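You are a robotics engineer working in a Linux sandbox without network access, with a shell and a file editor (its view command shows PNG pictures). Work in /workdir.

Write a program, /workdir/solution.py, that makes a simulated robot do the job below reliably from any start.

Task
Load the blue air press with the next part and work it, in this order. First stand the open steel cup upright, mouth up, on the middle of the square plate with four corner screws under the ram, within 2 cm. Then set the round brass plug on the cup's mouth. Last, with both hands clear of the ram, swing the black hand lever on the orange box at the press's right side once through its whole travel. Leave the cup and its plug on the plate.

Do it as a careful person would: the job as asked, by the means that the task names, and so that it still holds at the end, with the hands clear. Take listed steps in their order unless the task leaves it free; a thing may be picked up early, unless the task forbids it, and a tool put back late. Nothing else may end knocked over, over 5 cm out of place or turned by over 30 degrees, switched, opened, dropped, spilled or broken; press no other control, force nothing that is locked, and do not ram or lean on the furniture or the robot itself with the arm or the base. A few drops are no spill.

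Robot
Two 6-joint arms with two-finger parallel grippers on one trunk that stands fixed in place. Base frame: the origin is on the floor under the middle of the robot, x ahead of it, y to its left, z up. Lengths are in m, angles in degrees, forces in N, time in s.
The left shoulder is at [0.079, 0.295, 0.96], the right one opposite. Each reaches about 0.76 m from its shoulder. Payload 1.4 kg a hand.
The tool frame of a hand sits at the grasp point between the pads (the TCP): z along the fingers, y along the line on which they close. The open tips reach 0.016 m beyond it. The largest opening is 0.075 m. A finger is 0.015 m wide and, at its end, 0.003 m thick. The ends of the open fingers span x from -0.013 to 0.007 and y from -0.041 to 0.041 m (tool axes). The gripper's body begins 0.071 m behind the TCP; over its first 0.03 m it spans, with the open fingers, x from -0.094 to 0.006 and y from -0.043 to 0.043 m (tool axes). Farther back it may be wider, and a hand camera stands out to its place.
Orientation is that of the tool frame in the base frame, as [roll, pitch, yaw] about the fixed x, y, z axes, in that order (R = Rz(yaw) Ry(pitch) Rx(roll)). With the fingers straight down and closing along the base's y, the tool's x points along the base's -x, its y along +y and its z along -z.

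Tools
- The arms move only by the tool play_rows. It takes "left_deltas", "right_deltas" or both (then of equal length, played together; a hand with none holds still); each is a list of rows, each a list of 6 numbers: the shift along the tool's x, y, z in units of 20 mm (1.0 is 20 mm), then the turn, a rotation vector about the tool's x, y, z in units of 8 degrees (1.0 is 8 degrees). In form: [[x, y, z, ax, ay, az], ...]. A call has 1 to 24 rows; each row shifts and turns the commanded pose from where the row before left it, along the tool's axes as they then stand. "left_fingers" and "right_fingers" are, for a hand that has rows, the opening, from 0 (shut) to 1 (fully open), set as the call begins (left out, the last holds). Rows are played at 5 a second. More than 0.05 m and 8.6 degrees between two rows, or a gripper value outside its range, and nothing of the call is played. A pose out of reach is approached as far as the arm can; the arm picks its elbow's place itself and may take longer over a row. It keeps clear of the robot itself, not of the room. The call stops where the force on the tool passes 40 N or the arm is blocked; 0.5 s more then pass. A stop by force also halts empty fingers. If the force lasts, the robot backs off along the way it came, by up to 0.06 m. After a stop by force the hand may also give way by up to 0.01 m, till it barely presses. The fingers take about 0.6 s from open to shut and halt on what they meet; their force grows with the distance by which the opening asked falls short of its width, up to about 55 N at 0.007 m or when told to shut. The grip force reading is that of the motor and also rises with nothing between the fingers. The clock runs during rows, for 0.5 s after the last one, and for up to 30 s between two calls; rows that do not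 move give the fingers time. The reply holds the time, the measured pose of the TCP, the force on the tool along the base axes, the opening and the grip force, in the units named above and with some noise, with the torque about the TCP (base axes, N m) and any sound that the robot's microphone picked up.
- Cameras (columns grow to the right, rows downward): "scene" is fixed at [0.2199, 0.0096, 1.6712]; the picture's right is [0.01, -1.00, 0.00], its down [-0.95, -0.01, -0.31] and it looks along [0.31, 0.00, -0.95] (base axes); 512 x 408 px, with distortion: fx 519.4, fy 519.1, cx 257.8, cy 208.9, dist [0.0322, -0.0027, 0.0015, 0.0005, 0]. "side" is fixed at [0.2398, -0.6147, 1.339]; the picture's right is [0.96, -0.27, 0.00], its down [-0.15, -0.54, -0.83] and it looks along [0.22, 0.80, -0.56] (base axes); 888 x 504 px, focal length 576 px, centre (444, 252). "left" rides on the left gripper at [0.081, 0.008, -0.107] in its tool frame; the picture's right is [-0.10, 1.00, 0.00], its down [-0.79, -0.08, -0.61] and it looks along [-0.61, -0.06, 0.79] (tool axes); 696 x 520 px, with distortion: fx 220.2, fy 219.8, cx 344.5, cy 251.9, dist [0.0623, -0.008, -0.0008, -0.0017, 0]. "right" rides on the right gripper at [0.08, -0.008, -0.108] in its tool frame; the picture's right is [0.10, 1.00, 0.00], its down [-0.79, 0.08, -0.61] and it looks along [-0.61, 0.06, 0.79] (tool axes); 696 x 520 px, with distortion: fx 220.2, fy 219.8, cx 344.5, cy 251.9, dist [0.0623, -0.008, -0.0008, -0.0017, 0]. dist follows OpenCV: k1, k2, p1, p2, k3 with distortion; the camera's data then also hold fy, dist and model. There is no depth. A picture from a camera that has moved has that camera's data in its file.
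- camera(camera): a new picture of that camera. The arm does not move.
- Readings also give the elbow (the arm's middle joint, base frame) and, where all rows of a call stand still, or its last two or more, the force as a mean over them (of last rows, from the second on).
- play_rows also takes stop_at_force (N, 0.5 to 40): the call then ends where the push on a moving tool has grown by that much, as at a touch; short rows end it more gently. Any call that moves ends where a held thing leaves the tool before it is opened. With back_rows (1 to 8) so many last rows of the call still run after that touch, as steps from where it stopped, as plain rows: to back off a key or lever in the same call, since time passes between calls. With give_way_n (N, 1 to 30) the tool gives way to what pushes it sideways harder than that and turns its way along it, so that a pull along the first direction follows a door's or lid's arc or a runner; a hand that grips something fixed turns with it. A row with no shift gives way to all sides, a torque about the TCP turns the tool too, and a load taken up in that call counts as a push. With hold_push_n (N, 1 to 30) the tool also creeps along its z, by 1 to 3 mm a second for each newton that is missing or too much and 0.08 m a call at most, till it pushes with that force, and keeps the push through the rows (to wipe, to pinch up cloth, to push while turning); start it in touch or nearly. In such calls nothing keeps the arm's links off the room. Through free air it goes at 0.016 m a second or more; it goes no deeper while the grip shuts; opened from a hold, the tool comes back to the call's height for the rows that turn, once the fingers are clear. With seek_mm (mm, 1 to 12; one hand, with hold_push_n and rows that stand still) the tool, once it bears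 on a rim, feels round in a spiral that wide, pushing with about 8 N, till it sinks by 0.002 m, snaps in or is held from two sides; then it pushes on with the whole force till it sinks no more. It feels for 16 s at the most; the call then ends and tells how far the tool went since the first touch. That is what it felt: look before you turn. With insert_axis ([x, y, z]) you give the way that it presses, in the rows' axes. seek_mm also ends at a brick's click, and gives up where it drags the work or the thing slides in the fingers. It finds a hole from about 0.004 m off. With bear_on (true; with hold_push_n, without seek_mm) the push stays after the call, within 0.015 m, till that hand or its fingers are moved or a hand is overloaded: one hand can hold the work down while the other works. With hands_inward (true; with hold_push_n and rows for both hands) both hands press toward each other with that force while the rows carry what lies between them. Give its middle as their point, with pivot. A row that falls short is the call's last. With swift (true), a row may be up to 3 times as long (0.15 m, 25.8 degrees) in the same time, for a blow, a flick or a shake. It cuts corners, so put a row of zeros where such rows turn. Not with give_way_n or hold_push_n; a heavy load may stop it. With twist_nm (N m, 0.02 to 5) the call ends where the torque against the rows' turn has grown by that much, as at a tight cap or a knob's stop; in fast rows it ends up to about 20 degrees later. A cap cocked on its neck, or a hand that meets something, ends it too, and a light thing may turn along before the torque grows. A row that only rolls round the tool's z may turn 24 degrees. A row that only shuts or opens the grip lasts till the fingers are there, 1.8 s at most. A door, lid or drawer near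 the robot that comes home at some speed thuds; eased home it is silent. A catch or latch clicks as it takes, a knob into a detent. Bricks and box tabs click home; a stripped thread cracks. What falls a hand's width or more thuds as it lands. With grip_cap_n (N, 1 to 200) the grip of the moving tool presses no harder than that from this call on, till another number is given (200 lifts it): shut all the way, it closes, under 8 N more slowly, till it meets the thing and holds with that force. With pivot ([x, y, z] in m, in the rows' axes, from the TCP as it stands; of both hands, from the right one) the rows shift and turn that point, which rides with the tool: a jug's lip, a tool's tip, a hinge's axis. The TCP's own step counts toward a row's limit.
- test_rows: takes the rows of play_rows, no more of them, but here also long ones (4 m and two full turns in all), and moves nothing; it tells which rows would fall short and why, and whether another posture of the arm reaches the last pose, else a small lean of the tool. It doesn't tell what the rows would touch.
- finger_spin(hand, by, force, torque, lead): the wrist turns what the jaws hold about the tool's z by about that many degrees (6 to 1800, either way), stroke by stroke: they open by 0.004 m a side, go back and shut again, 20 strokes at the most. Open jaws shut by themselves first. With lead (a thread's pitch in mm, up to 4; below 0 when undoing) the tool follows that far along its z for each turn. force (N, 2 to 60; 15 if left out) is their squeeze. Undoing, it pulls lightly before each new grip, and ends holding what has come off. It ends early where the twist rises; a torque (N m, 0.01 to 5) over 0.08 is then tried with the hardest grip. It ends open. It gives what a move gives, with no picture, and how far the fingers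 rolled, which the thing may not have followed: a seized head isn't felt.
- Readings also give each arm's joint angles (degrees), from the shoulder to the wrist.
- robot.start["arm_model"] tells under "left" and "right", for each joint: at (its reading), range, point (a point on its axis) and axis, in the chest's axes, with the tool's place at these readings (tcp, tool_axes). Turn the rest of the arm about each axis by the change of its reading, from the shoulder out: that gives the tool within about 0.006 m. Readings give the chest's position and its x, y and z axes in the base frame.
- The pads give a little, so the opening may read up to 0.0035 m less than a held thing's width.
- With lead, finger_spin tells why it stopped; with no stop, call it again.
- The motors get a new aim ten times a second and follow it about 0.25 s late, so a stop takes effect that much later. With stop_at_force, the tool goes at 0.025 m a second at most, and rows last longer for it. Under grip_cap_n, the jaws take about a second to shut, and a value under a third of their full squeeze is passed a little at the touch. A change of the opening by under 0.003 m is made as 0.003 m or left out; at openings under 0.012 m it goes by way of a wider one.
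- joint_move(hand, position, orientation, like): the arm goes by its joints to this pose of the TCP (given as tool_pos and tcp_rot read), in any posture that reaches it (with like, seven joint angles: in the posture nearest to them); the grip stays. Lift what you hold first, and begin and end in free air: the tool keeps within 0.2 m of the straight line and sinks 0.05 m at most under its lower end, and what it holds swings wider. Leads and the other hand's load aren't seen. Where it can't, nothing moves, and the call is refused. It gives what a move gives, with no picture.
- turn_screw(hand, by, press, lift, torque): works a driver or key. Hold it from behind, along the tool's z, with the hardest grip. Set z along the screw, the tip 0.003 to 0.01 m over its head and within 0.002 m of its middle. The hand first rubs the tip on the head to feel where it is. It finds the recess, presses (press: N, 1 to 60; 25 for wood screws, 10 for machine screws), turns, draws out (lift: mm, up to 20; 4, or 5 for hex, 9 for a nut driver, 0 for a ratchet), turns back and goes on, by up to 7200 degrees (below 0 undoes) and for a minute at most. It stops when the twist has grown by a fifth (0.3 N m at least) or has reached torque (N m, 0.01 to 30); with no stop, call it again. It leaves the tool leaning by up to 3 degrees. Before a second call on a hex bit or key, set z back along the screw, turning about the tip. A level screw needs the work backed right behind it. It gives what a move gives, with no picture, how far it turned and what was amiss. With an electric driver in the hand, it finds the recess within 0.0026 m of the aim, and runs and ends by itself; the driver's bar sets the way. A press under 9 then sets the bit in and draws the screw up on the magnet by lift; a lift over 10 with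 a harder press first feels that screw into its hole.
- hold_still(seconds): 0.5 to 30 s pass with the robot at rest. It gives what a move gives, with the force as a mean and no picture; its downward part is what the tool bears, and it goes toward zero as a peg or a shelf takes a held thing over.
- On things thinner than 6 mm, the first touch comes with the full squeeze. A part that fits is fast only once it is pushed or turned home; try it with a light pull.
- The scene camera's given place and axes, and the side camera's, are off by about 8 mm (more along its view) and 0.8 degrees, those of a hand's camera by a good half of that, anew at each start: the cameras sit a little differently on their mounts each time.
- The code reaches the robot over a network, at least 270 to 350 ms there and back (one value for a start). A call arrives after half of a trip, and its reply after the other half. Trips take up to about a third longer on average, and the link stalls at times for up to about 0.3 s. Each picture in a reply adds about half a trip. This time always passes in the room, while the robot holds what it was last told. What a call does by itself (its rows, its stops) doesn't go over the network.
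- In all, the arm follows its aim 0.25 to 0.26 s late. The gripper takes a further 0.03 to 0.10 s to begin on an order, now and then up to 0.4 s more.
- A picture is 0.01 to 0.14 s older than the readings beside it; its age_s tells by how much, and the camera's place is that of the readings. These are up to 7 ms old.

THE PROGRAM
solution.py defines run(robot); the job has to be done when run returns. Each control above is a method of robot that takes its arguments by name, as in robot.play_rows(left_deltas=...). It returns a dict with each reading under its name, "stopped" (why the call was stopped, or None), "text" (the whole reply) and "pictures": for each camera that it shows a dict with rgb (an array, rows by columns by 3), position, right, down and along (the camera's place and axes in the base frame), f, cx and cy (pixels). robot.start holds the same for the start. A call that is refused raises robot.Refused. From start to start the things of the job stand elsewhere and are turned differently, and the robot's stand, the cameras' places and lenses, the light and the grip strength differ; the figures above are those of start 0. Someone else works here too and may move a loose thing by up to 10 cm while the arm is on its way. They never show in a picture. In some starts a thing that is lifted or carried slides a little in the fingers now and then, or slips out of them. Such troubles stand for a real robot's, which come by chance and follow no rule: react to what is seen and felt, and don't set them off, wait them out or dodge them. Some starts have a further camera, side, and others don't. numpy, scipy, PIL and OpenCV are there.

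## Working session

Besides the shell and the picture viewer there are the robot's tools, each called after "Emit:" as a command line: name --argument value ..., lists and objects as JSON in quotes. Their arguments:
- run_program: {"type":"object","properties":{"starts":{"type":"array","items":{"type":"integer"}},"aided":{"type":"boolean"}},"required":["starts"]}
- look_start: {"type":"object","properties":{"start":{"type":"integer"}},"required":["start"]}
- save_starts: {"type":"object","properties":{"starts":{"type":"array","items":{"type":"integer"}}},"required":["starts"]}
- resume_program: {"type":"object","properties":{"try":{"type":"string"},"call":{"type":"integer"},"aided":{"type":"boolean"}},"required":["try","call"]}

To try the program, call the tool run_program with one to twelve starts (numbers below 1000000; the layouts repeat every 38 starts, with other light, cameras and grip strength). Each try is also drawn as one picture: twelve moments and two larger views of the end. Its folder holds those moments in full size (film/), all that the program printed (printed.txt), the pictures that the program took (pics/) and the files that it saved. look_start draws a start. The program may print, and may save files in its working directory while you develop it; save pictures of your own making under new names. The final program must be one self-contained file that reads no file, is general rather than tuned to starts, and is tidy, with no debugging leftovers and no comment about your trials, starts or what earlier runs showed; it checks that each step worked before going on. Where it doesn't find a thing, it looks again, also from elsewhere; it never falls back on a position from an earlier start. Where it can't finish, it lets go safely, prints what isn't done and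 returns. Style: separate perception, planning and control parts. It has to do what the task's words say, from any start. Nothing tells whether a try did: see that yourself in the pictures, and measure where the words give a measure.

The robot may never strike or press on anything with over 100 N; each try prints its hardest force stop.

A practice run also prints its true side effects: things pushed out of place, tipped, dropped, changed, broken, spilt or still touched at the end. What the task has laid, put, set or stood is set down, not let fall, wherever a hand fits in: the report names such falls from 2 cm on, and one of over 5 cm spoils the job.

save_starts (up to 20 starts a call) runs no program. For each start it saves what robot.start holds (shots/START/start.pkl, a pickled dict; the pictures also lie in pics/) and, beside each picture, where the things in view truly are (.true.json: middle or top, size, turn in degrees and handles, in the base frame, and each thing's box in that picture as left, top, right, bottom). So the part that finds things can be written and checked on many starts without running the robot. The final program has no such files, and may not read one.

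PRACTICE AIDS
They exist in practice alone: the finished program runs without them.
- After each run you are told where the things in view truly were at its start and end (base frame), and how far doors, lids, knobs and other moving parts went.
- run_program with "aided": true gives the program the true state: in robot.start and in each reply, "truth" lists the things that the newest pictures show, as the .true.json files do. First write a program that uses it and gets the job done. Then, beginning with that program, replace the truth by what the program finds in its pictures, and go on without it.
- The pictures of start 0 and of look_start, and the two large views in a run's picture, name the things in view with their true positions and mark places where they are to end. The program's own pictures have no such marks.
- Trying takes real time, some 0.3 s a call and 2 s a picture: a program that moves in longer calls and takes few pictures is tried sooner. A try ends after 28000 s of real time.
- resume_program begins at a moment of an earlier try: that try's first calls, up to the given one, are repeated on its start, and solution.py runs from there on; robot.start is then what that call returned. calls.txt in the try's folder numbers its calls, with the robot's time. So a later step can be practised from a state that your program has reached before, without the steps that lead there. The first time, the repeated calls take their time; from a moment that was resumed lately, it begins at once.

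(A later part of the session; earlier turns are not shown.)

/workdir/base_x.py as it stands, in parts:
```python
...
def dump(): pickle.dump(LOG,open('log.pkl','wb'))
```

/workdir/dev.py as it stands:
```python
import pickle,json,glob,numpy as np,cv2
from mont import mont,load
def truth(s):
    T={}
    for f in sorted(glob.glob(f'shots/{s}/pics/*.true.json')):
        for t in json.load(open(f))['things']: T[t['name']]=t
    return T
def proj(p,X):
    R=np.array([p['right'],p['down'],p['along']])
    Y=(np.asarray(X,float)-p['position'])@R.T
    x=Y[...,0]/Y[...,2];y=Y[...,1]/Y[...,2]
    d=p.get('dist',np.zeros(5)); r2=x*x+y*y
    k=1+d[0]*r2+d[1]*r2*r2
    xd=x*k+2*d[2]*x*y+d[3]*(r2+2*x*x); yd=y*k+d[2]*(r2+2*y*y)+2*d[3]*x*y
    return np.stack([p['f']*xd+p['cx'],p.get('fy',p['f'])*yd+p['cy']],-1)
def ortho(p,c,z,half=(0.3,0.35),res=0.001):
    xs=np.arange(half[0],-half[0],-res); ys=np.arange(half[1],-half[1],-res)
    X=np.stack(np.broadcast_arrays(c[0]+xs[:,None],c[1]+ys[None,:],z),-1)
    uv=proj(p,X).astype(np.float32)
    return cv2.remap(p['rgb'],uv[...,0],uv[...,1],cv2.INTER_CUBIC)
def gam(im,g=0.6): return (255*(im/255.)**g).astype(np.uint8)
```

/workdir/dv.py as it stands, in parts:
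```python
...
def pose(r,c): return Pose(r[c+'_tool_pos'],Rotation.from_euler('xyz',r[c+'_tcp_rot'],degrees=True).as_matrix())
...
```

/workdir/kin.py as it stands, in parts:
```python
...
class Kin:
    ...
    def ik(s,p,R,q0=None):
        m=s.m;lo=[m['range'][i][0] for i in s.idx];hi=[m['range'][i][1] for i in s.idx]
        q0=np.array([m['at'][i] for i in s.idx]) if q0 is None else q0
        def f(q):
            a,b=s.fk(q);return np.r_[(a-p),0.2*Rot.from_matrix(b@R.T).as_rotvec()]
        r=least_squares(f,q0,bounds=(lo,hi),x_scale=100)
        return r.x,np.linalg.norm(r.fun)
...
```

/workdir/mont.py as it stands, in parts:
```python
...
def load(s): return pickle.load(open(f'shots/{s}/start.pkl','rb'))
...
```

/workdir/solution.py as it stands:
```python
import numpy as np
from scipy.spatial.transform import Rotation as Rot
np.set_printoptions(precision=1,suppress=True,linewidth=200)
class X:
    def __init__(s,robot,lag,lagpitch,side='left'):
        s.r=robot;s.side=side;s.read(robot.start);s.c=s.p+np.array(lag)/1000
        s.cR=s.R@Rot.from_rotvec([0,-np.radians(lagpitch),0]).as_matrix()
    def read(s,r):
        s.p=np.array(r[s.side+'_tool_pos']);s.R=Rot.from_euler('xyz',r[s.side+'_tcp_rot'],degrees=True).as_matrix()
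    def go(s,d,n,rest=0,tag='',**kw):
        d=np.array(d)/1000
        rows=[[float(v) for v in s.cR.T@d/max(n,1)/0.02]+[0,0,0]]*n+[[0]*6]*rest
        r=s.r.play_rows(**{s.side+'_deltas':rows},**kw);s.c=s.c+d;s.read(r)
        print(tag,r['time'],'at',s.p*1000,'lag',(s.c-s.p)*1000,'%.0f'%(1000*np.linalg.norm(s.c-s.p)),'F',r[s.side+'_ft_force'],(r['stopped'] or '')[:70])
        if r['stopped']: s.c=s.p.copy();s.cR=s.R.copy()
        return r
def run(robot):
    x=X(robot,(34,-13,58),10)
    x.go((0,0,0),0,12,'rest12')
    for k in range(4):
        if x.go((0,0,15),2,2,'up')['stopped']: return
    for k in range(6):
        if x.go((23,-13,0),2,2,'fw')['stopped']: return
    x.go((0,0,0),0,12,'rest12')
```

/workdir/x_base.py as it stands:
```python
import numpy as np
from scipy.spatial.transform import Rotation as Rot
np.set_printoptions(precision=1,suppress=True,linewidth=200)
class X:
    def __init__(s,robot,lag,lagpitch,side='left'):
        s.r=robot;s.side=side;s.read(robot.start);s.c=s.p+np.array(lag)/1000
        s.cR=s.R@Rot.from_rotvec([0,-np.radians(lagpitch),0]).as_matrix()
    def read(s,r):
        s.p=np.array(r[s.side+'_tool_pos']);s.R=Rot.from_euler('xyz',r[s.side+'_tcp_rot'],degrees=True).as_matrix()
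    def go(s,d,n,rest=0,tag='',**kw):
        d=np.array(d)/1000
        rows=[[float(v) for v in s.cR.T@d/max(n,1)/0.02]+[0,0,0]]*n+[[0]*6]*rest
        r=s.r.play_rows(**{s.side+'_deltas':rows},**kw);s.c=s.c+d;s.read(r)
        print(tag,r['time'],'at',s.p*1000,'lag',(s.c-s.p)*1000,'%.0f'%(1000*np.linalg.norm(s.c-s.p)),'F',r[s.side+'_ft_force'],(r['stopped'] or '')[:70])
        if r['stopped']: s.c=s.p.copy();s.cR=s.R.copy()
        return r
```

Emit:
resume_program --try "004_start0" --call 19 --aided true

```text
start 0: the program ran to its end; ended at 58 s after 12 calls; force stops 0; side effects: housing is still touched; picture: runs/005_start0/film.png
truly, at the start (base frame, m): steel housing middle [0.476, 0.138, 0.81], turned 150.0 degrees; press bolster top [0.61, 0.055, 0.795], turned -90.0 degrees; brass end plug middle [0.63, 0.239, 0.791], turned -90.0 degrees; press lever middle [0.529, -0.22, 0.723], turned to -25.0 degrees (shut -25.0, open 25.0)
truly, at the end (base frame, m): steel housing middle [0.622, 0.062, 0.902], turned 147.0 degrees; press bolster top [0.61, 0.055, 0.795], turned -90.0 degrees; brass end plug middle [0.63, 0.239, 0.791], turned -90.0 degrees; press lever middle [0.529, -0.22, 0.723], turned to -25.0 degrees (shut -25.0, open 25.0)
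truly, parts that move: press lever turns from -25 (shut) to 25 (open) degrees: -25 at the start, -25 to -25 on the way, -25 at the end
rest12 38.8 at [474.6 130.3 865.9] lag [ 33.9 -12.9  57.8] 68 F [2.8, -1.6, -10.7] 
up 40.4 at [475.7 129.5 878.2] lag [ 32.8 -12.1  60.5] 70 F [0.9, -1.1, -13.1] 
up 42.0 at [475.9 130.1 893.7] lag [ 32.6 -12.7  60. ] 69 F [0.6, -0.6, -12.0] 
up 43.6 at [476.5 129.7 908.9] lag [ 32.  -12.3  59.8] 69 F [-0.6, -0.2, -12.1] 
up 45.2 at [478.5 129.6 923.7] lag [ 30.  -12.2  60. ] 68 F [1.2, -0.2, -11.5] 
fw 46.9 at [504.1 117.7 935.8] lag [ 27.4 -13.3  47.9] 57 F [-5.0, 1.8, -9.3] 
fw 48.5 at [527.6 104.1 933.6] lag [ 26.9 -12.7  50.1] 58 F [-4.7, 2.4, -10.3] 
fw 50.1 at [549.7  90.6 932.2] lag [ 27.8 -12.2  51.5] 60 F [-5.8, 2.9, -10.9] 
fw 51.7 at [573.7  78.2 930.7] lag [ 26.8 -12.8  53. ] 61 F [-7.2, 2.7, -11.2] 
fw 53.3 at [598.7  65.3 929.9] lag [ 24.8 -12.9  53.8] 61 F [-8.3, 4.2, -10.7] 
fw 55.0 at [622.4  52.4 930.2] lag [ 24.1 -13.   53.5] 60 F [-17.0, 8.9, -12.8] 
rest12 58.2 at [622.8  51.9 932.8] lag [ 23.7 -12.5  50.9] 58 F [-14.0, 6.3, -12.3]
```

```bash
cd /workdir && cat x_base.py > solution.py; cat >> solution.py <<'E'
def run(robot):
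    x=X(robot,(34,-13,58),10)
    x.go((0,0,50),3,2,'up')
    def fix():
        x.go((34,-13,58),3,0,'fix')
    for n,rest,d in((11,0,1),(11,0,-1),(22,0,1),(22,0,-1),(4,1,1),(4,1,-1),(4,2,1),(4,2,-1),(11,1,1),(11,1,-1),(11,2,1),(11,2,-1),(4,8,1),(4,8,-1)):
        r=x.go((138*d,-78*d,0),n,rest,f'{n}+{rest}')
        if r['stopped']: fix()
E
```

```text
(no output)
```

Emit:
resume_program --try "004_start0" --call 19 --aided true

```text
start 0: the program ran to its end; ended at 81 s after 15 calls; force stops 0; side effects: housing is still touched; picture: runs/006_start0/film.png
truly, at the start (base frame, m): steel housing middle [0.476, 0.138, 0.81], turned 150.0 degrees; press bolster top [0.61, 0.055, 0.795], turned -90.0 degrees; brass end plug middle [0.63, 0.239, 0.791], turned -90.0 degrees; press lever middle [0.529, -0.22, 0.723], turned to -25.0 degrees (shut -25.0, open 25.0)
truly, at the end (base frame, m): steel housing middle [0.481, 0.134, 0.895], turned 148.0 degrees; press bolster top [0.61, 0.055, 0.795], turned -90.0 degrees; brass end plug middle [0.63, 0.239, 0.791], turned -90.0 degrees; press lever middle [0.529, -0.22, 0.723], turned to -25.0 degrees (shut -25.0, open 25.0)
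truly, parts that move: press lever turns from -25 (shut) to 25 (open) degrees: -25 at the start, -25 to -25 on the way, -25 at the end
up 37.4 at [478.  129.4 915.6] lag [ 30.5 -12.   58.1] 67 F [1.0, -1.4, -11.6] 
11+0 40.4 at [624.5  52.  919.9] lag [ 22.  -12.6  53.8] 59 F [-17.1, 8.5, -13.4] 
11+0 43.4 at [478.1 127.7 919. ] lag [ 30.4 -10.3  54.7] 63 F [7.6, -4.1, -8.5] 
22+0 48.6 at [621.5  52.  914. ] lag [ 25.  -12.6  59.7] 66 F [-17.6, 8.2, -13.0] 
22+0 53.8 at [478.5 127.3 918.6] lag [30.  -9.9 55.1] 64 F [7.2, -3.4, -8.4] 
4+1 55.6 at [625.   54.3 923.9] lag [ 21.5 -14.9  49.8] 56 F [-19.8, 9.4, -14.1] 
4+1 57.5 at [480.3 129.1 922.7] lag [ 28.2 -11.7  51. ] 59 F [7.3, -3.1, -5.6] 
4+2 59.5 at [621.6  53.2 921. ] lag [ 24.9 -13.8  52.7] 60 F [-17.7, 8.8, -13.6] 
4+2 61.5 at [482.5 129.5 924. ] lag [ 26.  -12.1  49.7] 57 F [6.8, -3.6, -6.2] 
11+1 64.8 at [619.8  53.3 909.5] lag [ 26.7 -13.9  64.2] 71 F [-16.4, 8.3, -12.8] 
11+1 68.0 at [478.3 128.  917.9] lag [ 30.2 -10.6  55.8] 64 F [5.5, -2.3, -8.9] 
11+2 71.4 at [621.1  52.1 917.4] lag [ 25.4 -12.7  56.3] 63 F [-15.0, 8.2, -11.8] 
11+2 74.8 at [479.5 127.  917.7] lag [29.  -9.6 56. ] 64 F [5.7, -2.2, -9.5] 
4+8 78.0 at [621.6  51.4 918.5] lag [ 24.9 -12.   55.2] 62 F [-14.3, 6.6, -12.1] 
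4+8 81.3 at [480.5 128.2 922.9] lag [ 28.  -10.8  50.8] 59 F [4.4, -3.3, -6.6]
```

```bash
cd /workdir && cat x_base.py > solution.py; python - <<'E'
import pickle,numpy as np
L=pickle.load(open('/workdir/runs/004_start0/log.pkl','rb'));rows=np.round(L[-1][1]['left_deltas'],4).tolist()
open('/workdir/solution.py','a').write(f'''
def run(robot):
    rows={rows}
    for part in (rows[:6],rows[6:9],rows[9:11],rows[11:],[[0]*6]*6):
        r=robot.play_rows(left_deltas=part)
        t=robot.camera(camera='side')['truth']
        print(r['left_tool_pos'],r['left_tcp_rot'],r['left_ft_force'],r['left_joint angles'],r['stopped'],[(a['centre'],a['tilt']) for a in t if 'housing' in a['name']])
''')
print(np.array(rows))
E
```

```text
[[-0.4772 -0.13    0.5465  0.0222  0.0391  0.0284]
 [-0.4807 -0.1264  0.5443  0.0222  0.0391  0.0284]
 [-0.4842 -0.1228  0.542   0.0222  0.0391  0.0284]
 [-0.4876 -0.1192  0.5397  0.0222  0.0391  0.0284]
 [-0.491  -0.1156  0.5374  0.0222  0.0391  0.0284]
 [-0.4944 -0.112   0.5351  0.0222  0.0391  0.0284]
 [-0.4978 -0.1083  0.5327  0.0222  0.0391  0.0284]
 [-0.5011 -0.1047  0.5303  0.0222  0.0391  0.0284]
 [-0.5044 -0.1011  0.5279  0.0222  0.0391  0.0284]
 [-0.5077 -0.0974  0.5254  0.0222  0.0391  0.0284]
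 [-0.5109 -0.0938  0.5229  0.0222  0.0391  0.0284]
 [ 0.      0.      0.      0.      0.      0.    ]
 [ 0.      0.      0.      0.      0.      0.    ]]
```

Emit:
resume_program --try "004_start0" --call 19 --aided true

```text
start 0: the program ran to its end; ended at 46 s after 10 calls; force stops 0; side effects: housing is still touched; picture: runs/007_start0/film.png
truly, at the start (base frame, m): steel housing middle [0.476, 0.138, 0.81], turned 150.0 degrees; press bolster top [0.61, 0.055, 0.795], turned -90.0 degrees; brass end plug middle [0.63, 0.239, 0.791], turned -90.0 degrees; press lever middle [0.529, -0.22, 0.723], turned to -25.0 degrees (shut -25.0, open 25.0)
truly, at the end (base frame, m): steel housing middle [0.619, 0.055, 0.84], turned 145.0 degrees; press bolster top [0.61, 0.055, 0.795], turned -90.0 degrees; brass end plug middle [0.63, 0.239, 0.791], turned -90.0 degrees; press lever middle [0.529, -0.22, 0.723], turned to -25.0 degrees (shut -25.0, open 25.0)
truly, parts that move: press lever turns from -25 (shut) to 25 (open) degrees: -25 at the start, -25 to -25 on the way, -25 at the end
[0.5544, 0.0851, 0.8753] [179.8, 39.3, 157.0] [-11.8, 5.1, -9.3] [23.6, 37.7, 0.0, 84.5, 18.5, 90.5, 0.4] None [([0.555, 0.094, 0.846], 5)]
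[0.5941, 0.0617, 0.8711] [179.8, 38.5, 156.3] [-11.4, 5.9, -10.8] [24.1, 49.7, 0.0, 64.1, 27.7, 90.5, 0.3] None [([0.595, 0.071, 0.843], 4)]
[0.6244, 0.0441, 0.8729] [179.6, 38.9, 155.6] [-15.0, 6.8, -9.1] [24.5, 61.0, 0.0, 42.8, 37.3, 90.4, 0.0] None [([0.612, 0.058, 0.827], 1)]
[0.6198, 0.045, 0.8694] [179.6, 37.5, 155.5] [-12.5, 5.9, -10.6] [24.6, 61.2, 0.0, 42.6, 38.7, 90.4, 0.1] None [([0.619, 0.055, 0.84], 3)]
[0.6199, 0.0449, 0.8695] [179.6, 37.5, 155.5] [-11.1, 4.6, -10.6] [24.6, 61.3, 0.0, 42.5, 38.7, 90.4, 0.1] None [([0.619, 0.055, 0.84], 3)]
```

View /workdir/runs/004_start0/film.png

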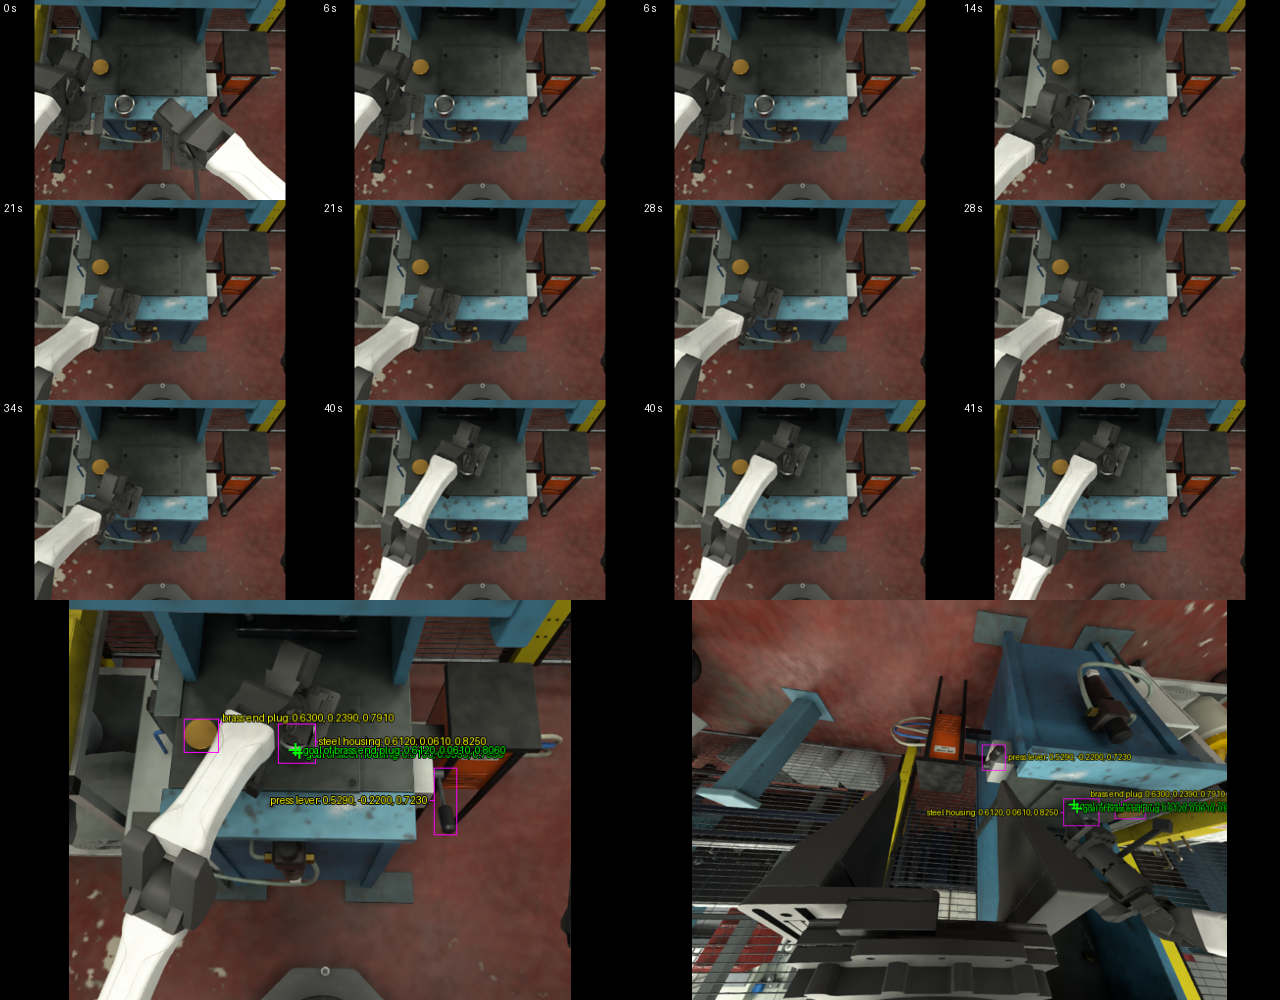

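```bash
cd /workdir && cat x_base.py > solution.py; cat >> solution.py <<'E'
def run(robot):
    x=X(robot,(34,-13,58),10)
    x.go((0,0,60),6,2,'up')
    def pitch(deg,n):
        robot.play_rows(left_deltas=[[0,0,0,0,-deg/8/n,0]]*n);x.cR=x.cR@Rot.from_rotvec([0,-np.radians(deg),0]).as_matrix()
    print(x.cR[:,2]*100);pitch(20,10);print(x.cR[:,2]*100)
    x.go((0,0,0),0,3,'pitched')
    x.go((0,0,25),6,2,'up')
    x.go((120,-60,0),20,2,'fw')
    for k in range(6):
        if x.go((12,-6,0),4,3,'fw')['stopped']: return
    for k in range(3):
        if x.go((0,0,10),4,3,'up')['stopped']: return
    x.go((0,0,0),0,12,'rest12')
    pitch(10,10)
    for k in range(3):
        if x.go((0,0,10),4,3,'up')['stopped']: return
    x.go((0,0,-30),12,3,'down')
    x.go((0,0,30),12,3,'up')
    x.go((0,0,30),2,3,'up')
E
```

```text
(no output)
```

Emit:
resume_program --try "004_start0" --call 19 --aided true

```text
start 0: the program ran to its end; ended at 71 s after 14 calls; force stops 0; side effects: housing is still touched; picture: runs/008_start0/film.png
truly, at the start (base frame, m): steel housing middle [0.476, 0.138, 0.81], turned 150.0 degrees; press bolster top [0.61, 0.055, 0.795], turned -90.0 degrees; brass end plug middle [0.63, 0.239, 0.791], turned -90.0 degrees; press lever middle [0.529, -0.22, 0.723], turned to -25.0 degrees (shut -25.0, open 25.0)
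truly, at the end (base frame, m): steel housing middle [0.609, 0.07, 0.825], turned 147.0 degrees; press bolster top [0.61, 0.055, 0.795], turned -90.0 degrees; brass end plug middle [0.63, 0.239, 0.791], turned -90.0 degrees; press lever middle [0.529, -0.22, 0.723], turned to -25.0 degrees (shut -25.0, open 25.0)
truly, parts that move: press lever turns from -25 (shut) to 25 (open) degrees: -25 at the start, -25 to -25 on the way, -25 at the end
up 38.0 at [477.9 129.5 923.3] lag [ 30.6 -12.1  60.4] 69 F [0.4, -1.2, -12.1] 
[ 70.2 -27.6 -65.6]
[ 86.9 -34.2 -35.8]
pitched 42.2 at [474.4 131.3 909.9] lag [ 34.1 -13.9  73.8] 82 F [4.4, -2.0, -9.4] 
up 44.6 at [473.6 131.  928.5] lag [ 34.9 -13.6  80.2] 89 F [0.3, -0.1, -12.6] 
fw 50.3 at [562.6  86.6 872.3] lag [ 65.9 -29.2 136.4] 154 F [-0.4, 0.7, -8.8] stopped in row 22 (left hand): the arm was blocked; the commanded pose
fw 52.5 at [575.   82.2 872.7] lag [-0.4 -1.6 -0.4] 2 F [-6.3, 3.0, -9.4] 
fw 54.7 at [587.8  75.4 873.2] lag [-1.2 -0.8 -0.9] 2 F [-6.1, 3.4, -9.4] 
fw 57.0 at [600.   69.4 874.9] lag [-1.4 -0.8 -2.6] 3 F [-6.9, 3.5, -9.1] 
fw 59.2 at [612.5  63.3 876. ] lag [-1.9 -0.7 -3.7] 4 F [-7.0, 4.1, -10.0] 
fw 61.4 at [624.4  56.3 876.8] lag [-1.8  0.3 -4.5] 5 F [-7.8, 4.2, -9.3] 
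fw 63.6 at [637.5  49.5 878.7] lag [-2.9  1.1 -6.4] 7 F [-9.0, 5.2, -9.5] 
up 65.8 at [635.8  50.4 883.9] lag [-1.2  0.2 -1.6] 2 F [-7.8, 3.3, -10.4] 
up 68.0 at [635.5  49.8 892.3] lag [-0.9  0.8  0. ] 1 F [-7.6, 3.7, -9.6] 
up 70.7 at [611.   60.1 853.1] lag [23.6 -9.5 49.2] 55 F [1.5, -0.2, -4.5] stopped in row 7 (left hand): the arm was blocked; the commanded pose
```

```bash
cd /workdir && cat x_base.py > solution.py; cat >> solution.py <<'E'
import pickle
def run(robot):
    x=X(robot,(34,-13,58),10);LOG=[]
    import io,contextlib
    def go(*a,**k):
        with contextlib.redirect_stdout(io.StringIO()):
            c0=x.c.copy();R0=x.cR.copy();r=x.go(*a,**k)
        LOG.append((a,c0+np.array(a[0])/1000,R0,{k:v for k,v in r.items() if k!='pictures'}))
        if r['stopped']:
            x.c=x.p+np.array([0.026,-0.012,0.06]);x.cR=x.R@Rot.from_rotvec([0,-np.radians(10),0]).as_matrix()
            robot.play_rows(left_deltas=[[float(v) for v in x.cR.T@np.array([0.026,-0.012,0.06])/10/0.02]+[0,-1/8,0]]*10)
            x.c+=np.array([0.026,-0.012,0.06]);x.cR=x.cR@Rot.from_rotvec([0,-np.radians(10),0]).as_matrix()
        return r
    go((0,0,90),10,3,'up')
    robot.play_rows(left_deltas=[[0,0,0,0,-10/8/10,0]]*10);x.cR=x.cR@Rot.from_rotvec([0,-np.radians(10),0]).as_matrix()
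    for k in range(7):
        go((24,-11,0),6,3,'fw')
        for j in range(3): go((0,0,10),4,3,'up')
        go((0,0,0),0,4,'rest')
        go((0,0,-30),8,3,'down')
    pickle.dump(LOG,open('x.pkl','wb'))
E
cat > xs.py <<'E'
from dv import *
from kin import Kin
import glob
st=load(int(sys.argv[2]) if len(sys.argv)>2 else 0);K=Kin(st['arm_model']['left'],st['chest position'])
for a,c,cR,r in pickle.load(open(glob.glob(f'runs/{sys.argv[1]}*')[0]+'/x.pkl','rb')):
    m=pose(r,'left');q=np.array(r['left_joint angles'])[K.idx];qc,e=K.ik(c,cR,q)
    print(a[3],r['time'],(m.position*1000).round(0),'lag',((c-m.position)*1000).round(0),round(np.linalg.norm(c-m.position)*1000),'dq',(qc-q)[1:4].round(1),'q',q[1:4],'F',np.round(r.get('left_mean force',r['left_ft_force']),1),round(e,3),(r['stopped'] or '')[:18])
E
```

```text
(no output)
```

Emit:
resume_program --try "004_start0" --call 19 --aided true

```text
start 0: the program ran to its end; ended at 143 s after 45 calls; force stops 0; side effects: housing is still touched; picture: runs/009_start0/film.png
truly, at the start (base frame, m): steel housing middle [0.476, 0.138, 0.81], turned 150.0 degrees; press bolster top [0.61, 0.055, 0.795], turned -90.0 degrees; brass end plug middle [0.63, 0.239, 0.791], turned -90.0 degrees; press lever middle [0.529, -0.22, 0.723], turned to -25.0 degrees (shut -25.0, open 25.0)
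truly, at the end (base frame, m): steel housing middle [0.613, 0.077, 0.826], turned 147.0 degrees; press bolster top [0.61, 0.055, 0.795], turned -90.0 degrees; brass end plug middle [0.63, 0.239, 0.791], turned -90.0 degrees; press lever middle [0.529, -0.22, 0.723], turned to -25.0 degrees (shut -25.0, open 25.0)
truly, parts that move: press lever turns from -25 (shut) to 25 (open) degrees: -25 at the start, -25 to -25 on the way, -25 at the end
```

```bash
cd /workdir && python xs.py 009
```

```text
up 39.0 [482. 128. 953.] lag [ 27. -11.  60.] 67 dq [-2.1 -6.  -1.6] q [15.2 99.5 26. ] F [  1.5  -0.9 -12.6] 0.0 
fw 44.4 [499. 120. 953.] lag [ 33. -14.  60.] 70 dq [-0.7 -6.3 -3.5] q [ 13.5 106.8  11.1] F [ -7.2   3.  -10.7] 0.0 
up 46.6 [500. 120. 959.] lag [ 33. -13.  64.] 73 dq [-1.  -6.5 -3.3] q [ 13.5 105.1  13.2] F [ -4.8   2.4 -11.8] 0.0 
up 48.8 [501. 120. 966.] lag [ 32. -14.  68.] 76 dq [-1.1 -6.8 -3.1] q [ 13.4 103.4  15.2] F [ -2.8   1.1 -11.7] 0.0 
up 51.1 [503. 119. 976.] lag [ 30. -13.  68.] 75 dq [-1.3 -6.6 -3. ] q [ 13.4 101.2  17.3] F [ -2.8   0.9 -11.9] 0.0 
rest 52.7 [503. 119. 976.] lag [ 29. -13.  68.] 75 dq [-1.3 -6.6 -3. ] q [ 13.4 101.2  17.3] F [ -1.9   0.7 -11.4] 0.0 
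down 55.8 [501. 120. 958.] lag [ 32. -14.  55.] 65 dq [-0.7 -5.2 -4.6] q [ 13.5 105.7  12.2] F [ 1.7 -0.8 -6.1] 0.0 
fw 58.4 [525. 109. 952.] lag [ 31. -14.  62.] 71 dq [-1.  -6.1 -3.3] q [19.5 99.3 12.6] F [ -6.8   2.8 -10.7] 0.0 
up 60.6 [525. 110. 956.] lag [ 32. -14.  68.] 76 dq [-1.1 -6.7 -3. ] q [19.4 98.  14.5] F [ -2.5   0.9 -11.4] 0.0 
up 62.8 [526. 109. 965.] lag [ 31. -13.  69.] 77 dq [-1.3 -6.7 -3.1] q [19.4 95.9 16.8] F [ -4.    1.5 -12.1] 0.0 
up 65.0 [527. 108. 973.] lag [ 30. -13.  71.] 78 dq [-1.4 -7.  -2.9] q [19.4 94.1 18.8] F [ -3.    1.4 -12.1] 0.0 
rest 66.7 [527. 108. 973.] lag [ 30. -12.  71.] 78 dq [-1.4 -6.9 -2.9] q [19.4 94.  18.8] F [ -2.1   1.1 -11.3] 0.0 
down 69.7 [525. 109. 955.] lag [ 31. -14.  59.] 68 dq [-0.9 -5.3 -4.4] q [19.4 98.5 13.7] F [ 2.5 -0.8 -5.8] 0.0 
fw 72.3 [548.  99. 950.] lag [ 32. -15.  64.] 73 dq [-0.7 -6.7 -3.2] q [25.1 91.8 14.7] F [ -7.9   3.4 -10.7] 0.0 
up 74.5 [549.  99. 957.] lag [ 31. -14.  67.] 75 dq [-0.8 -7.  -3.1] q [25.  90.  16.8] F [ -4.9   2.4 -11.5] 0.0 
up 76.7 [550.  98. 965.] lag [ 31. -14.  69.] 77 dq [-0.9 -7.2 -3. ] q [25.  88.1 19. ] F [ -4.6   2.4 -11.4] 0.0 
up 79.0 [550.  98. 973.] lag [ 30. -14.  71.] 78 dq [-0.9 -7.4 -2.9] q [25.  86.1 21.1] F [ -3.8   1.6 -11.5] 0.0 
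rest 80.7 [550.  98. 973.] lag [ 30. -14.  70.] 78 dq [-0.9 -7.4 -2.9] q [25.  86.1 21.1] F [ -3.2   1.7 -11.1] 0.0 
down 83.7 [550.  99. 955.] lag [ 31. -14.  59.] 68 dq [-0.8 -5.2 -4.6] q [25.2 90.3 16.1] F [ 0.7 -0.  -6.1] 0.0 
fw 86.3 [574.  88. 947.] lag [ 31. -15.  67.] 75 dq [-0.7 -7.1 -2.8] q [31.3 82.9 17.4] F [ -7.5   3.7 -10.8] 0.0 
up 88.5 [573.  88. 954.] lag [ 31. -15.  70.] 78 dq [-0.7 -7.5 -2.7] q [31.3 81.2 19.5] F [ -5.7   3.2 -11.5] 0.0 
up 90.8 [574.  88. 963.] lag [ 30. -14.  71.] 79 dq [-0.7 -7.9 -2.4] q [31.3 79.2 21.5] F [ -5.2   3.  -11.6] 0.0 
up 93.0 [576.  87. 974.] lag [ 29. -14.  70.] 77 dq [-0.5 -7.8 -2.6] q [31.2 76.7 24. ] F [ -5.7   2.7 -11.8] 0.0 
rest 94.6 [576.  87. 974.] lag [ 29. -14.  70.] 77 dq [-0.5 -7.8 -2.6] q [31.2 76.7 24. ] F [ -4.3   2.1 -11. ] 0.0 
down 98.1 [545. 100. 901.] lag [ 60. -26. 113.] 130 dq [ -3.4  -7.8 -10.2] q [34.  83.6 24.8] F [ 1.6 -0.6 -6.3] 0.0 stopped in row 11 
fw 104.1 [563.  91. 875.] lag [ 58. -26. 146.] 159 dq [ -5.9 -10.8  -6. ] q [42.3 74.8 28. ] F [-10.6   4.5  -9.9] 0.0 
up 106.3 [566.  90. 885.] lag [ 55. -25. 147.] 158 dq [ -5.9 -10.7  -6.1] q [42.6 72.  30.5] F [ -7.8   3.6 -10. ] 0.0 
up 108.5 [568.  88. 894.] lag [ 52. -24. 148.] 158 dq [ -6.1 -10.7  -6. ] q [43.1 69.1 33. ] F [ -8.7   4.3 -10.5] 0.0 
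up 110.7 [572.  87. 903.] lag [ 49. -22. 148.] 158 dq [ -6.1 -10.8  -5.9] q [43.7 66.  35.5] F [ -8.3   3.8 -10.4] 0.0 
rest 112.3 [572.  87. 903.] lag [ 49. -22. 148.] 158 dq [ -6.1 -10.8  -5.9] q [43.7 66.  35.5] F [ -7.2   3.2 -10.2] 0.0 
down 115.4 [563.  91. 865.] lag [ 58. -26. 156.] 169 dq [-7.6 -9.5 -6.9] q [44.  73.5 28.9] F [ 8.4 -3.  -8.9] 0.0 
fw 118.0 [587.  80. 867.] lag [ 58. -26. 154.] 167 dq [ -4.8 -13.9  -4. ] q [49.6 63.8 31.7] F [-10.6   5.1  -9.8] 0.0 
up 120.2 [589.  79. 877.] lag [ 55. -25. 154.] 166 dq [ -4.3 -14.6  -3.7] q [49.8 61.  34.3] F [-9.1  4.4 -9.7] 0.0 
up 122.3 [593.  78. 886.] lag [ 52. -24. 155.] 165 dq [ -4.5 -14.5  -3.7] q [51.  56.8 37.4] F [ -8.8   3.5 -10.2] 0.0 
up 124.5 [595.  76. 894.] lag [ 49. -23. 157.] 166 dq [ -3.9 -16.   -2.9] q [51.8 53.4 40.1] F [-10.3   4.6 -10.5] 0.0 
rest 126.2 [595.  76. 894.] lag [ 49. -22. 157.] 166 dq [ -3.9 -16.   -3. ] q [51.8 53.4 40.2] F [ -8.7   4.  -10.3] 0.0 
down 129.2 [588.  79. 854.] lag [ 57. -25. 168.] 179 dq [ -7.2 -12.   -5. ] q [52.  61.9 32.7] F [11.1 -4.6 -8.8] 0.0 
fw 131.8 [611.  70. 859.] lag [ 57. -27. 163.] 174 dq [  0.5 -25.6   2.4] q [58.4 49.4 37.4] F [-9.8  4.5 -9.5] 0.0 
up 134.1 [614.  69. 868.] lag [ 54. -26. 164.] 174 dq [  3.5 -31.5   4.9] q [59.4 45.2 40.5] F [-11.3   5.2 -10. ] 0.002 
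up 136.3 [617.  66. 877.] lag [ 51. -23. 165.] 174 dq [  0.5 -25.6   1.2] q [61.5 39.3 44.5] F [-11.8   5.7 -10.5] 0.005 
up 138.5 [620.  65. 882.] lag [ 49. -22. 169.] 177 dq [ -3.5 -18.   -3.6] q [64.6 31.8 49.4] F [-5.1  2.4 -9.5] 0.008 
rest 140.1 [620.  65. 882.] lag [ 49. -22. 169.] 177 dq [ -3.5 -18.   -3.7] q [64.6 31.7 49.5] F [-4.7  2.3 -9.6] 0.008 
down 143.2 [615.  68. 855.] lag [ 54. -25. 167.] 177 dq [ -0.9 -23.7   2.2] q [59.8 47.5 37.6] F [15.4 -6.  -5.7] 0.0 
```

```bash
cd /workdir && cat x_base.py > solution.py; cat >> solution.py <<'E'
import pickle
def run(robot):
    x=X(robot,(34,-13,58),11.8);LOG=[]
    import io,contextlib
    def pitch(deg,n,d=(0,0,0)):
        d=np.array(d)/1000;rows=[]
        for k in range(n):
            rows.append([float(v) for v in x.cR.T@d/n/0.02]+[0,-deg/8/n,0]);x.cR=x.cR@Rot.from_rotvec([0,-np.radians(deg/n),0]).as_matrix()
        r=robot.play_rows(left_deltas=rows);x.c=x.c+d;x.read(r)
        if r['stopped']: print('pitch stopped')
    def go(d,n,rest,**k):
        t=go.t;p0=x.p.copy();c0=x.c.copy()
        with contextlib.redirect_stdout(io.StringIO()): r=x.go(d,n,rest,**k)
        print(d,n,rest,k or '','+%.1f'%(r['time']-t-0.2*(n+rest)),'z %.0f'%(x.p[2]*1000),'lag %.0f'%(1000*np.linalg.norm(c0-p0)),'%.0f'%(1000*np.linalg.norm(x.c-x.p)),(r['stopped'] or '')[11:18])
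        if r['stopped']:
            lag=np.array([0.034,-0.014,0.072]);x.c=x.p+lag;x.cR=x.R@Rot.from_rotvec([0,-np.radians(14),0]).as_matrix()
            pitch(14,12,lag*1000)
        go.t=robot.play_rows(left_deltas=[[0]*6]*3)['time']
    go.t=robot.start['time']
    go((20,-9,110),12,0);pitch(20,10);go((0,0,0),0,2)
    for case in [((0,0,3),1,10),((0,0,-3),1,10),((0,0,-20),5,0),((0,0,20),5,0),((0,0,-20),5,1),((0,0,20),5,1),((0,0,-20),5,2),((0,0,20),5,6),((0,0,-20),5,6),((0,0,20),5,2),
                 ((8,20,0),5,0),((-8,-20,0),5,3),((0,0,-5),1,0),((0,0,5),1,0),((60,-25,0),20,0),((0,0,-20),5,0),((0,0,20),5,0),((0,0,-20),5,3),((0,0,20),5,3),((-60,25,0),20,0)]:
        go(*case)
E
```

```text
(no output)
```

Emit:
resume_program --try "004_start0" --call 19 --aided true

```text
start 0: the program ran to its end; ended at 124 s after 45 calls; force stops 0; side effects: housing is still touched; picture: runs/010_start0/film.png
truly, at the start (base frame, m): steel housing middle [0.476, 0.138, 0.81], turned 150.0 degrees; press bolster top [0.61, 0.055, 0.795], turned -90.0 degrees; brass end plug middle [0.63, 0.239, 0.791], turned -90.0 degrees; press lever middle [0.529, -0.22, 0.723], turned to -25.0 degrees (shut -25.0, open 25.0)
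truly, at the end (base frame, m): steel housing middle [0.473, 0.137, 0.867], turned 147.0 degrees; press bolster top [0.61, 0.055, 0.795], turned -90.0 degrees; brass end plug middle [0.63, 0.239, 0.791], turned -90.0 degrees; press lever middle [0.529, -0.22, 0.723], turned to -25.0 degrees (shut -25.0, open 25.0)
truly, parts that move: press lever turns from -25 (shut) to 25 (open) degrees: -25 at the start, -25 to -25 on the way, -25 at the end
(20, -9, 110) 12 0  +0.9 z 983 lag 68 57 
pitch stopped
(0, 0, 0) 0 2  +4.2 z 902 lag 148 147 
(0, 0, 3) 1 10  +0.8 z 902 lag 147 150 
(0, 0, -3) 1 10  +0.9 z 904 lag 150 144 
(0, 0, -20) 5 0  +0.8 z 890 lag 144 142 
(0, 0, 20) 5 0  +0.9 z 900 lag 142 148 
(0, 0, -20) 5 1  +0.8 z 888 lag 148 143 
(0, 0, 20) 5 1  +0.8 z 899 lag 143 149 
(0, 0, -20) 5 2  +0.9 z 889 lag 149 142 
(0, 0, 20) 5 6  +0.8 z 900 lag 142 148 
(0, 0, -20) 5 6  +0.9 z 888 lag 148 143 
(0, 0, 20) 5 2  +0.9 z 899 lag 143 149 
(8, 20, 0) 5 0  +0.9 z 900 lag 149 148 
(-8, -20, 0) 5 3  +0.9 z 900 lag 148 148 
(0, 0, -5) 1 0  +0.9 z 900 lag 148 143 
(0, 0, 5) 1 0  +0.9 z 900 lag 143 148 
(60, -25, 0) 20 0  +0.9 z 881 lag 148 167 
(0, 0, -20) 5 0  +0.8 z 867 lag 167 163 
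(0, 0, 20) 5 0  +0.8 z 878 lag 163 169 
(0, 0, -20) 5 3  +0.8 z 868 lag 169 162 
(0, 0, 20) 5 3  +0.8 z 878 lag 162 169 
(-60, 25, 0) 20 0  +0.8 z 896 lag 169 151
```

```bash
cd /workdir && python -c "
import pickle
for a,c,R,r in pickle.load(open('runs/009_start0/x.pkl','rb')):
    if r['stopped']: print([l for l in r['text'].split('\n') if not l.startswith('right')], list(r))
"; cat runs/010_start0/calls.txt | sed -n 17,26p;  cat x_base.py > solution.py; cat >> solution.py <<'E'
def run(robot):
    def show(tag,r): print(tag,r['time'],r['left_tool_pos'],r['left_tcp_rot'],r['left_ft_force'],(r['stopped'] or '')[:60])
    show('s',robot.start)
    for k in range(3):
        for sign in (-1,1):
            r=robot.play_rows(left_deltas=[[0,0,0,0,sign*0.25,0]]*10+[[0]*6]*[4,1,0][k]);show(f'{sign} rest {[4,1,0][k]}',r)
            if r['stopped']: return
            for j in range(3): show('  h',robot.hold_still(seconds=0.5))
E
```

```text
['time: 98.1', 'left_tool_pos: [0.5446, 0.0999, 0.9012]', 'left_tcp_rot: [179.7, 37.6, 158.1]', 'left_ft_force: [0.8, -0.2, -8.4]', 'left_mean force: [1.65, -0.57, -6.31]', 'left_wrist_torque: [-0.1, -0.22, 0.02]', 'left_finger_gap: 0.0681', 'left_grasp_force: 51.4', 'left_joint angles: [22.6, 34.0, 0.0, 83.6, 24.8, 90.7, 0.6]', 'left_elbow: [0.2149, 0.2361, 1.179]', "left joints allow a turn about the tool's z of: [120.0, -120.0]", 'chest position: [0.0002, -0.0, 0.9599]', 'chest axes: [[1.0, 0.0, -0.0002], [0.0, 1.0, 0.0], [0.0002, 0.0, 1.0]]', 'stops so far: 1', 'stopped in row 11 (left hand): the arm was blocked; the commanded pose is now the measured one'] ['stopped', 'text', 'time', 'left_tool_pos', 'left_tcp_rot', 'left_ft_force', 'left_mean force', 'left_wrist_torque', 'left_finger_gap', 'left_grasp_force', 'left_joint angles',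 'left_elbow', 'right_tool_pos', 'right_tcp_rot', 'right_ft_force', 'right_mean force', 'right_wrist_torque', 'right_finger_gap', 'right_grasp_force', 'right_joint angles', 'right_elbow', "left joints allow a turn about the tool's z of", 'chest position', 'chest axes', 'stops so far', 'stopped in row 11 (left hand)', 'truth']
17 32.5 s play_rows
18 34.1 s play_rows
19 35.5 s play_rows
20 38.8 s play_rows
21 40.1 s play_rows
22 43.5 s play_rows
23 44.7 s play_rows
24 46.1 s play_rows
25 49.1 s play_rows
26 50.5 s play_rows
```

Emit:
resume_program --try "010_start0" --call 21 --aided true

```text
start 0: the program ran to its end; ended at 44 s after 1 calls; force stops 0; side effects: housing is still touched; picture: runs/011_start0/film.png
truly, at the start (base frame, m): steel housing middle [0.476, 0.138, 0.81], turned 150.0 degrees; press bolster top [0.61, 0.055, 0.795], turned -90.0 degrees; brass end plug middle [0.63, 0.239, 0.791], turned -90.0 degrees; press lever middle [0.529, -0.22, 0.723], turned to -25.0 degrees (shut -25.0, open 25.0)
truly, at the end (base frame, m): steel housing middle [0.468, 0.14, 0.874], turned 148.0 degrees; press bolster top [0.61, 0.055, 0.795], turned -90.0 degrees; brass end plug middle [0.63, 0.239, 0.791], turned -90.0 degrees; press lever middle [0.529, -0.22, 0.723], turned to -25.0 degrees (shut -25.0, open 25.0)
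truly, parts that move: press lever turns from -25 (shut) to 25 (open) degrees: -25 at the start, -25 to -25 on the way, -25 at the end
s 40.1 [0.5051, 0.1182, 0.9828] [180.0, 40.5, 158.5] [-3.6, 1.5, -10.6] 
-1 rest 4 44.3 [0.4659, 0.1336, 0.9016] [179.9, 43.2, 158.4] [0.6, -1.0, -6.3] stopped in row 14 (left hand): the arm was blocked; the comm
```

```bash
cd /workdir && cat x_base.py > solution.py; cat >> solution.py <<'E'
def run(robot):
    def show(tag,r): print(tag,r['time'],r['left_tool_pos'],r['left_tcp_rot'],r['left_ft_force'],r['left_joint angles'][1:5],(r['stopped'] or '')[:20])
    show('s',robot.start)
    for deg in (5,5,5,5,-20,10,10,-20,15,-15,18,-18,20,-20,25):
        r=robot.play_rows(left_deltas=[[0,0,0,0,-deg/80,0]]*10+[[0]*6]*2);show(deg,r)
        if r['stopped']: return
E
```

```text
(no output)
```

Emit:
resume_program --try "010_start0" --call 21 --aided true

```text
start 0: the program ran to its end; ended at 54 s after 4 calls; force stops 0; side effects: housing is still touched; picture: runs/012_start0/film.png
truly, at the start (base frame, m): steel housing middle [0.476, 0.138, 0.81], turned 150.0 degrees; press bolster top [0.61, 0.055, 0.795], turned -90.0 degrees; brass end plug middle [0.63, 0.239, 0.791], turned -90.0 degrees; press lever middle [0.529, -0.22, 0.723], turned to -25.0 degrees (shut -25.0, open 25.0)
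truly, at the end (base frame, m): steel housing middle [0.468, 0.14, 0.873], turned 148.0 degrees; press bolster top [0.61, 0.055, 0.795], turned -90.0 degrees; brass end plug middle [0.63, 0.239, 0.791], turned -90.0 degrees; press lever middle [0.529, -0.22, 0.723], turned to -25.0 degrees (shut -25.0, open 25.0)
truly, parts that move: press lever turns from -25 (shut) to 25 (open) degrees: -25 at the start, -25 to -25 on the way, -25 at the end
s 40.1 [0.5051, 0.1182, 0.9828] [180.0, 40.5, 158.5] [-3.6, 1.5, -10.6] [19.1, 0.0, 88.2, 32.2] 
5 43.4 [0.504, 0.1182, 0.9697] [179.9, 43.3, 158.5] [5.6, -3.1, -8.0] [17.1, 0.0, 95.2, 24.4] 
5 46.6 [0.503, 0.1184, 0.965] [179.8, 47.0, 158.3] [5.8, -3.2, -7.7] [14.6, 0.0, 101.6, 16.8] 
5 49.8 [0.5019, 0.1192, 0.9602] [179.8, 51.4, 158.4] [5.1, -2.4, -8.0] [12.2, 0.0, 108.5, 7.9] 
5 53.5 [0.4661, 0.134, 0.9018] [179.8, 43.6, 158.4] [-0.9, 0.9, -8.2] [12.8, 0.0, 117.1, 6.5] stopped in row 12 (l
```

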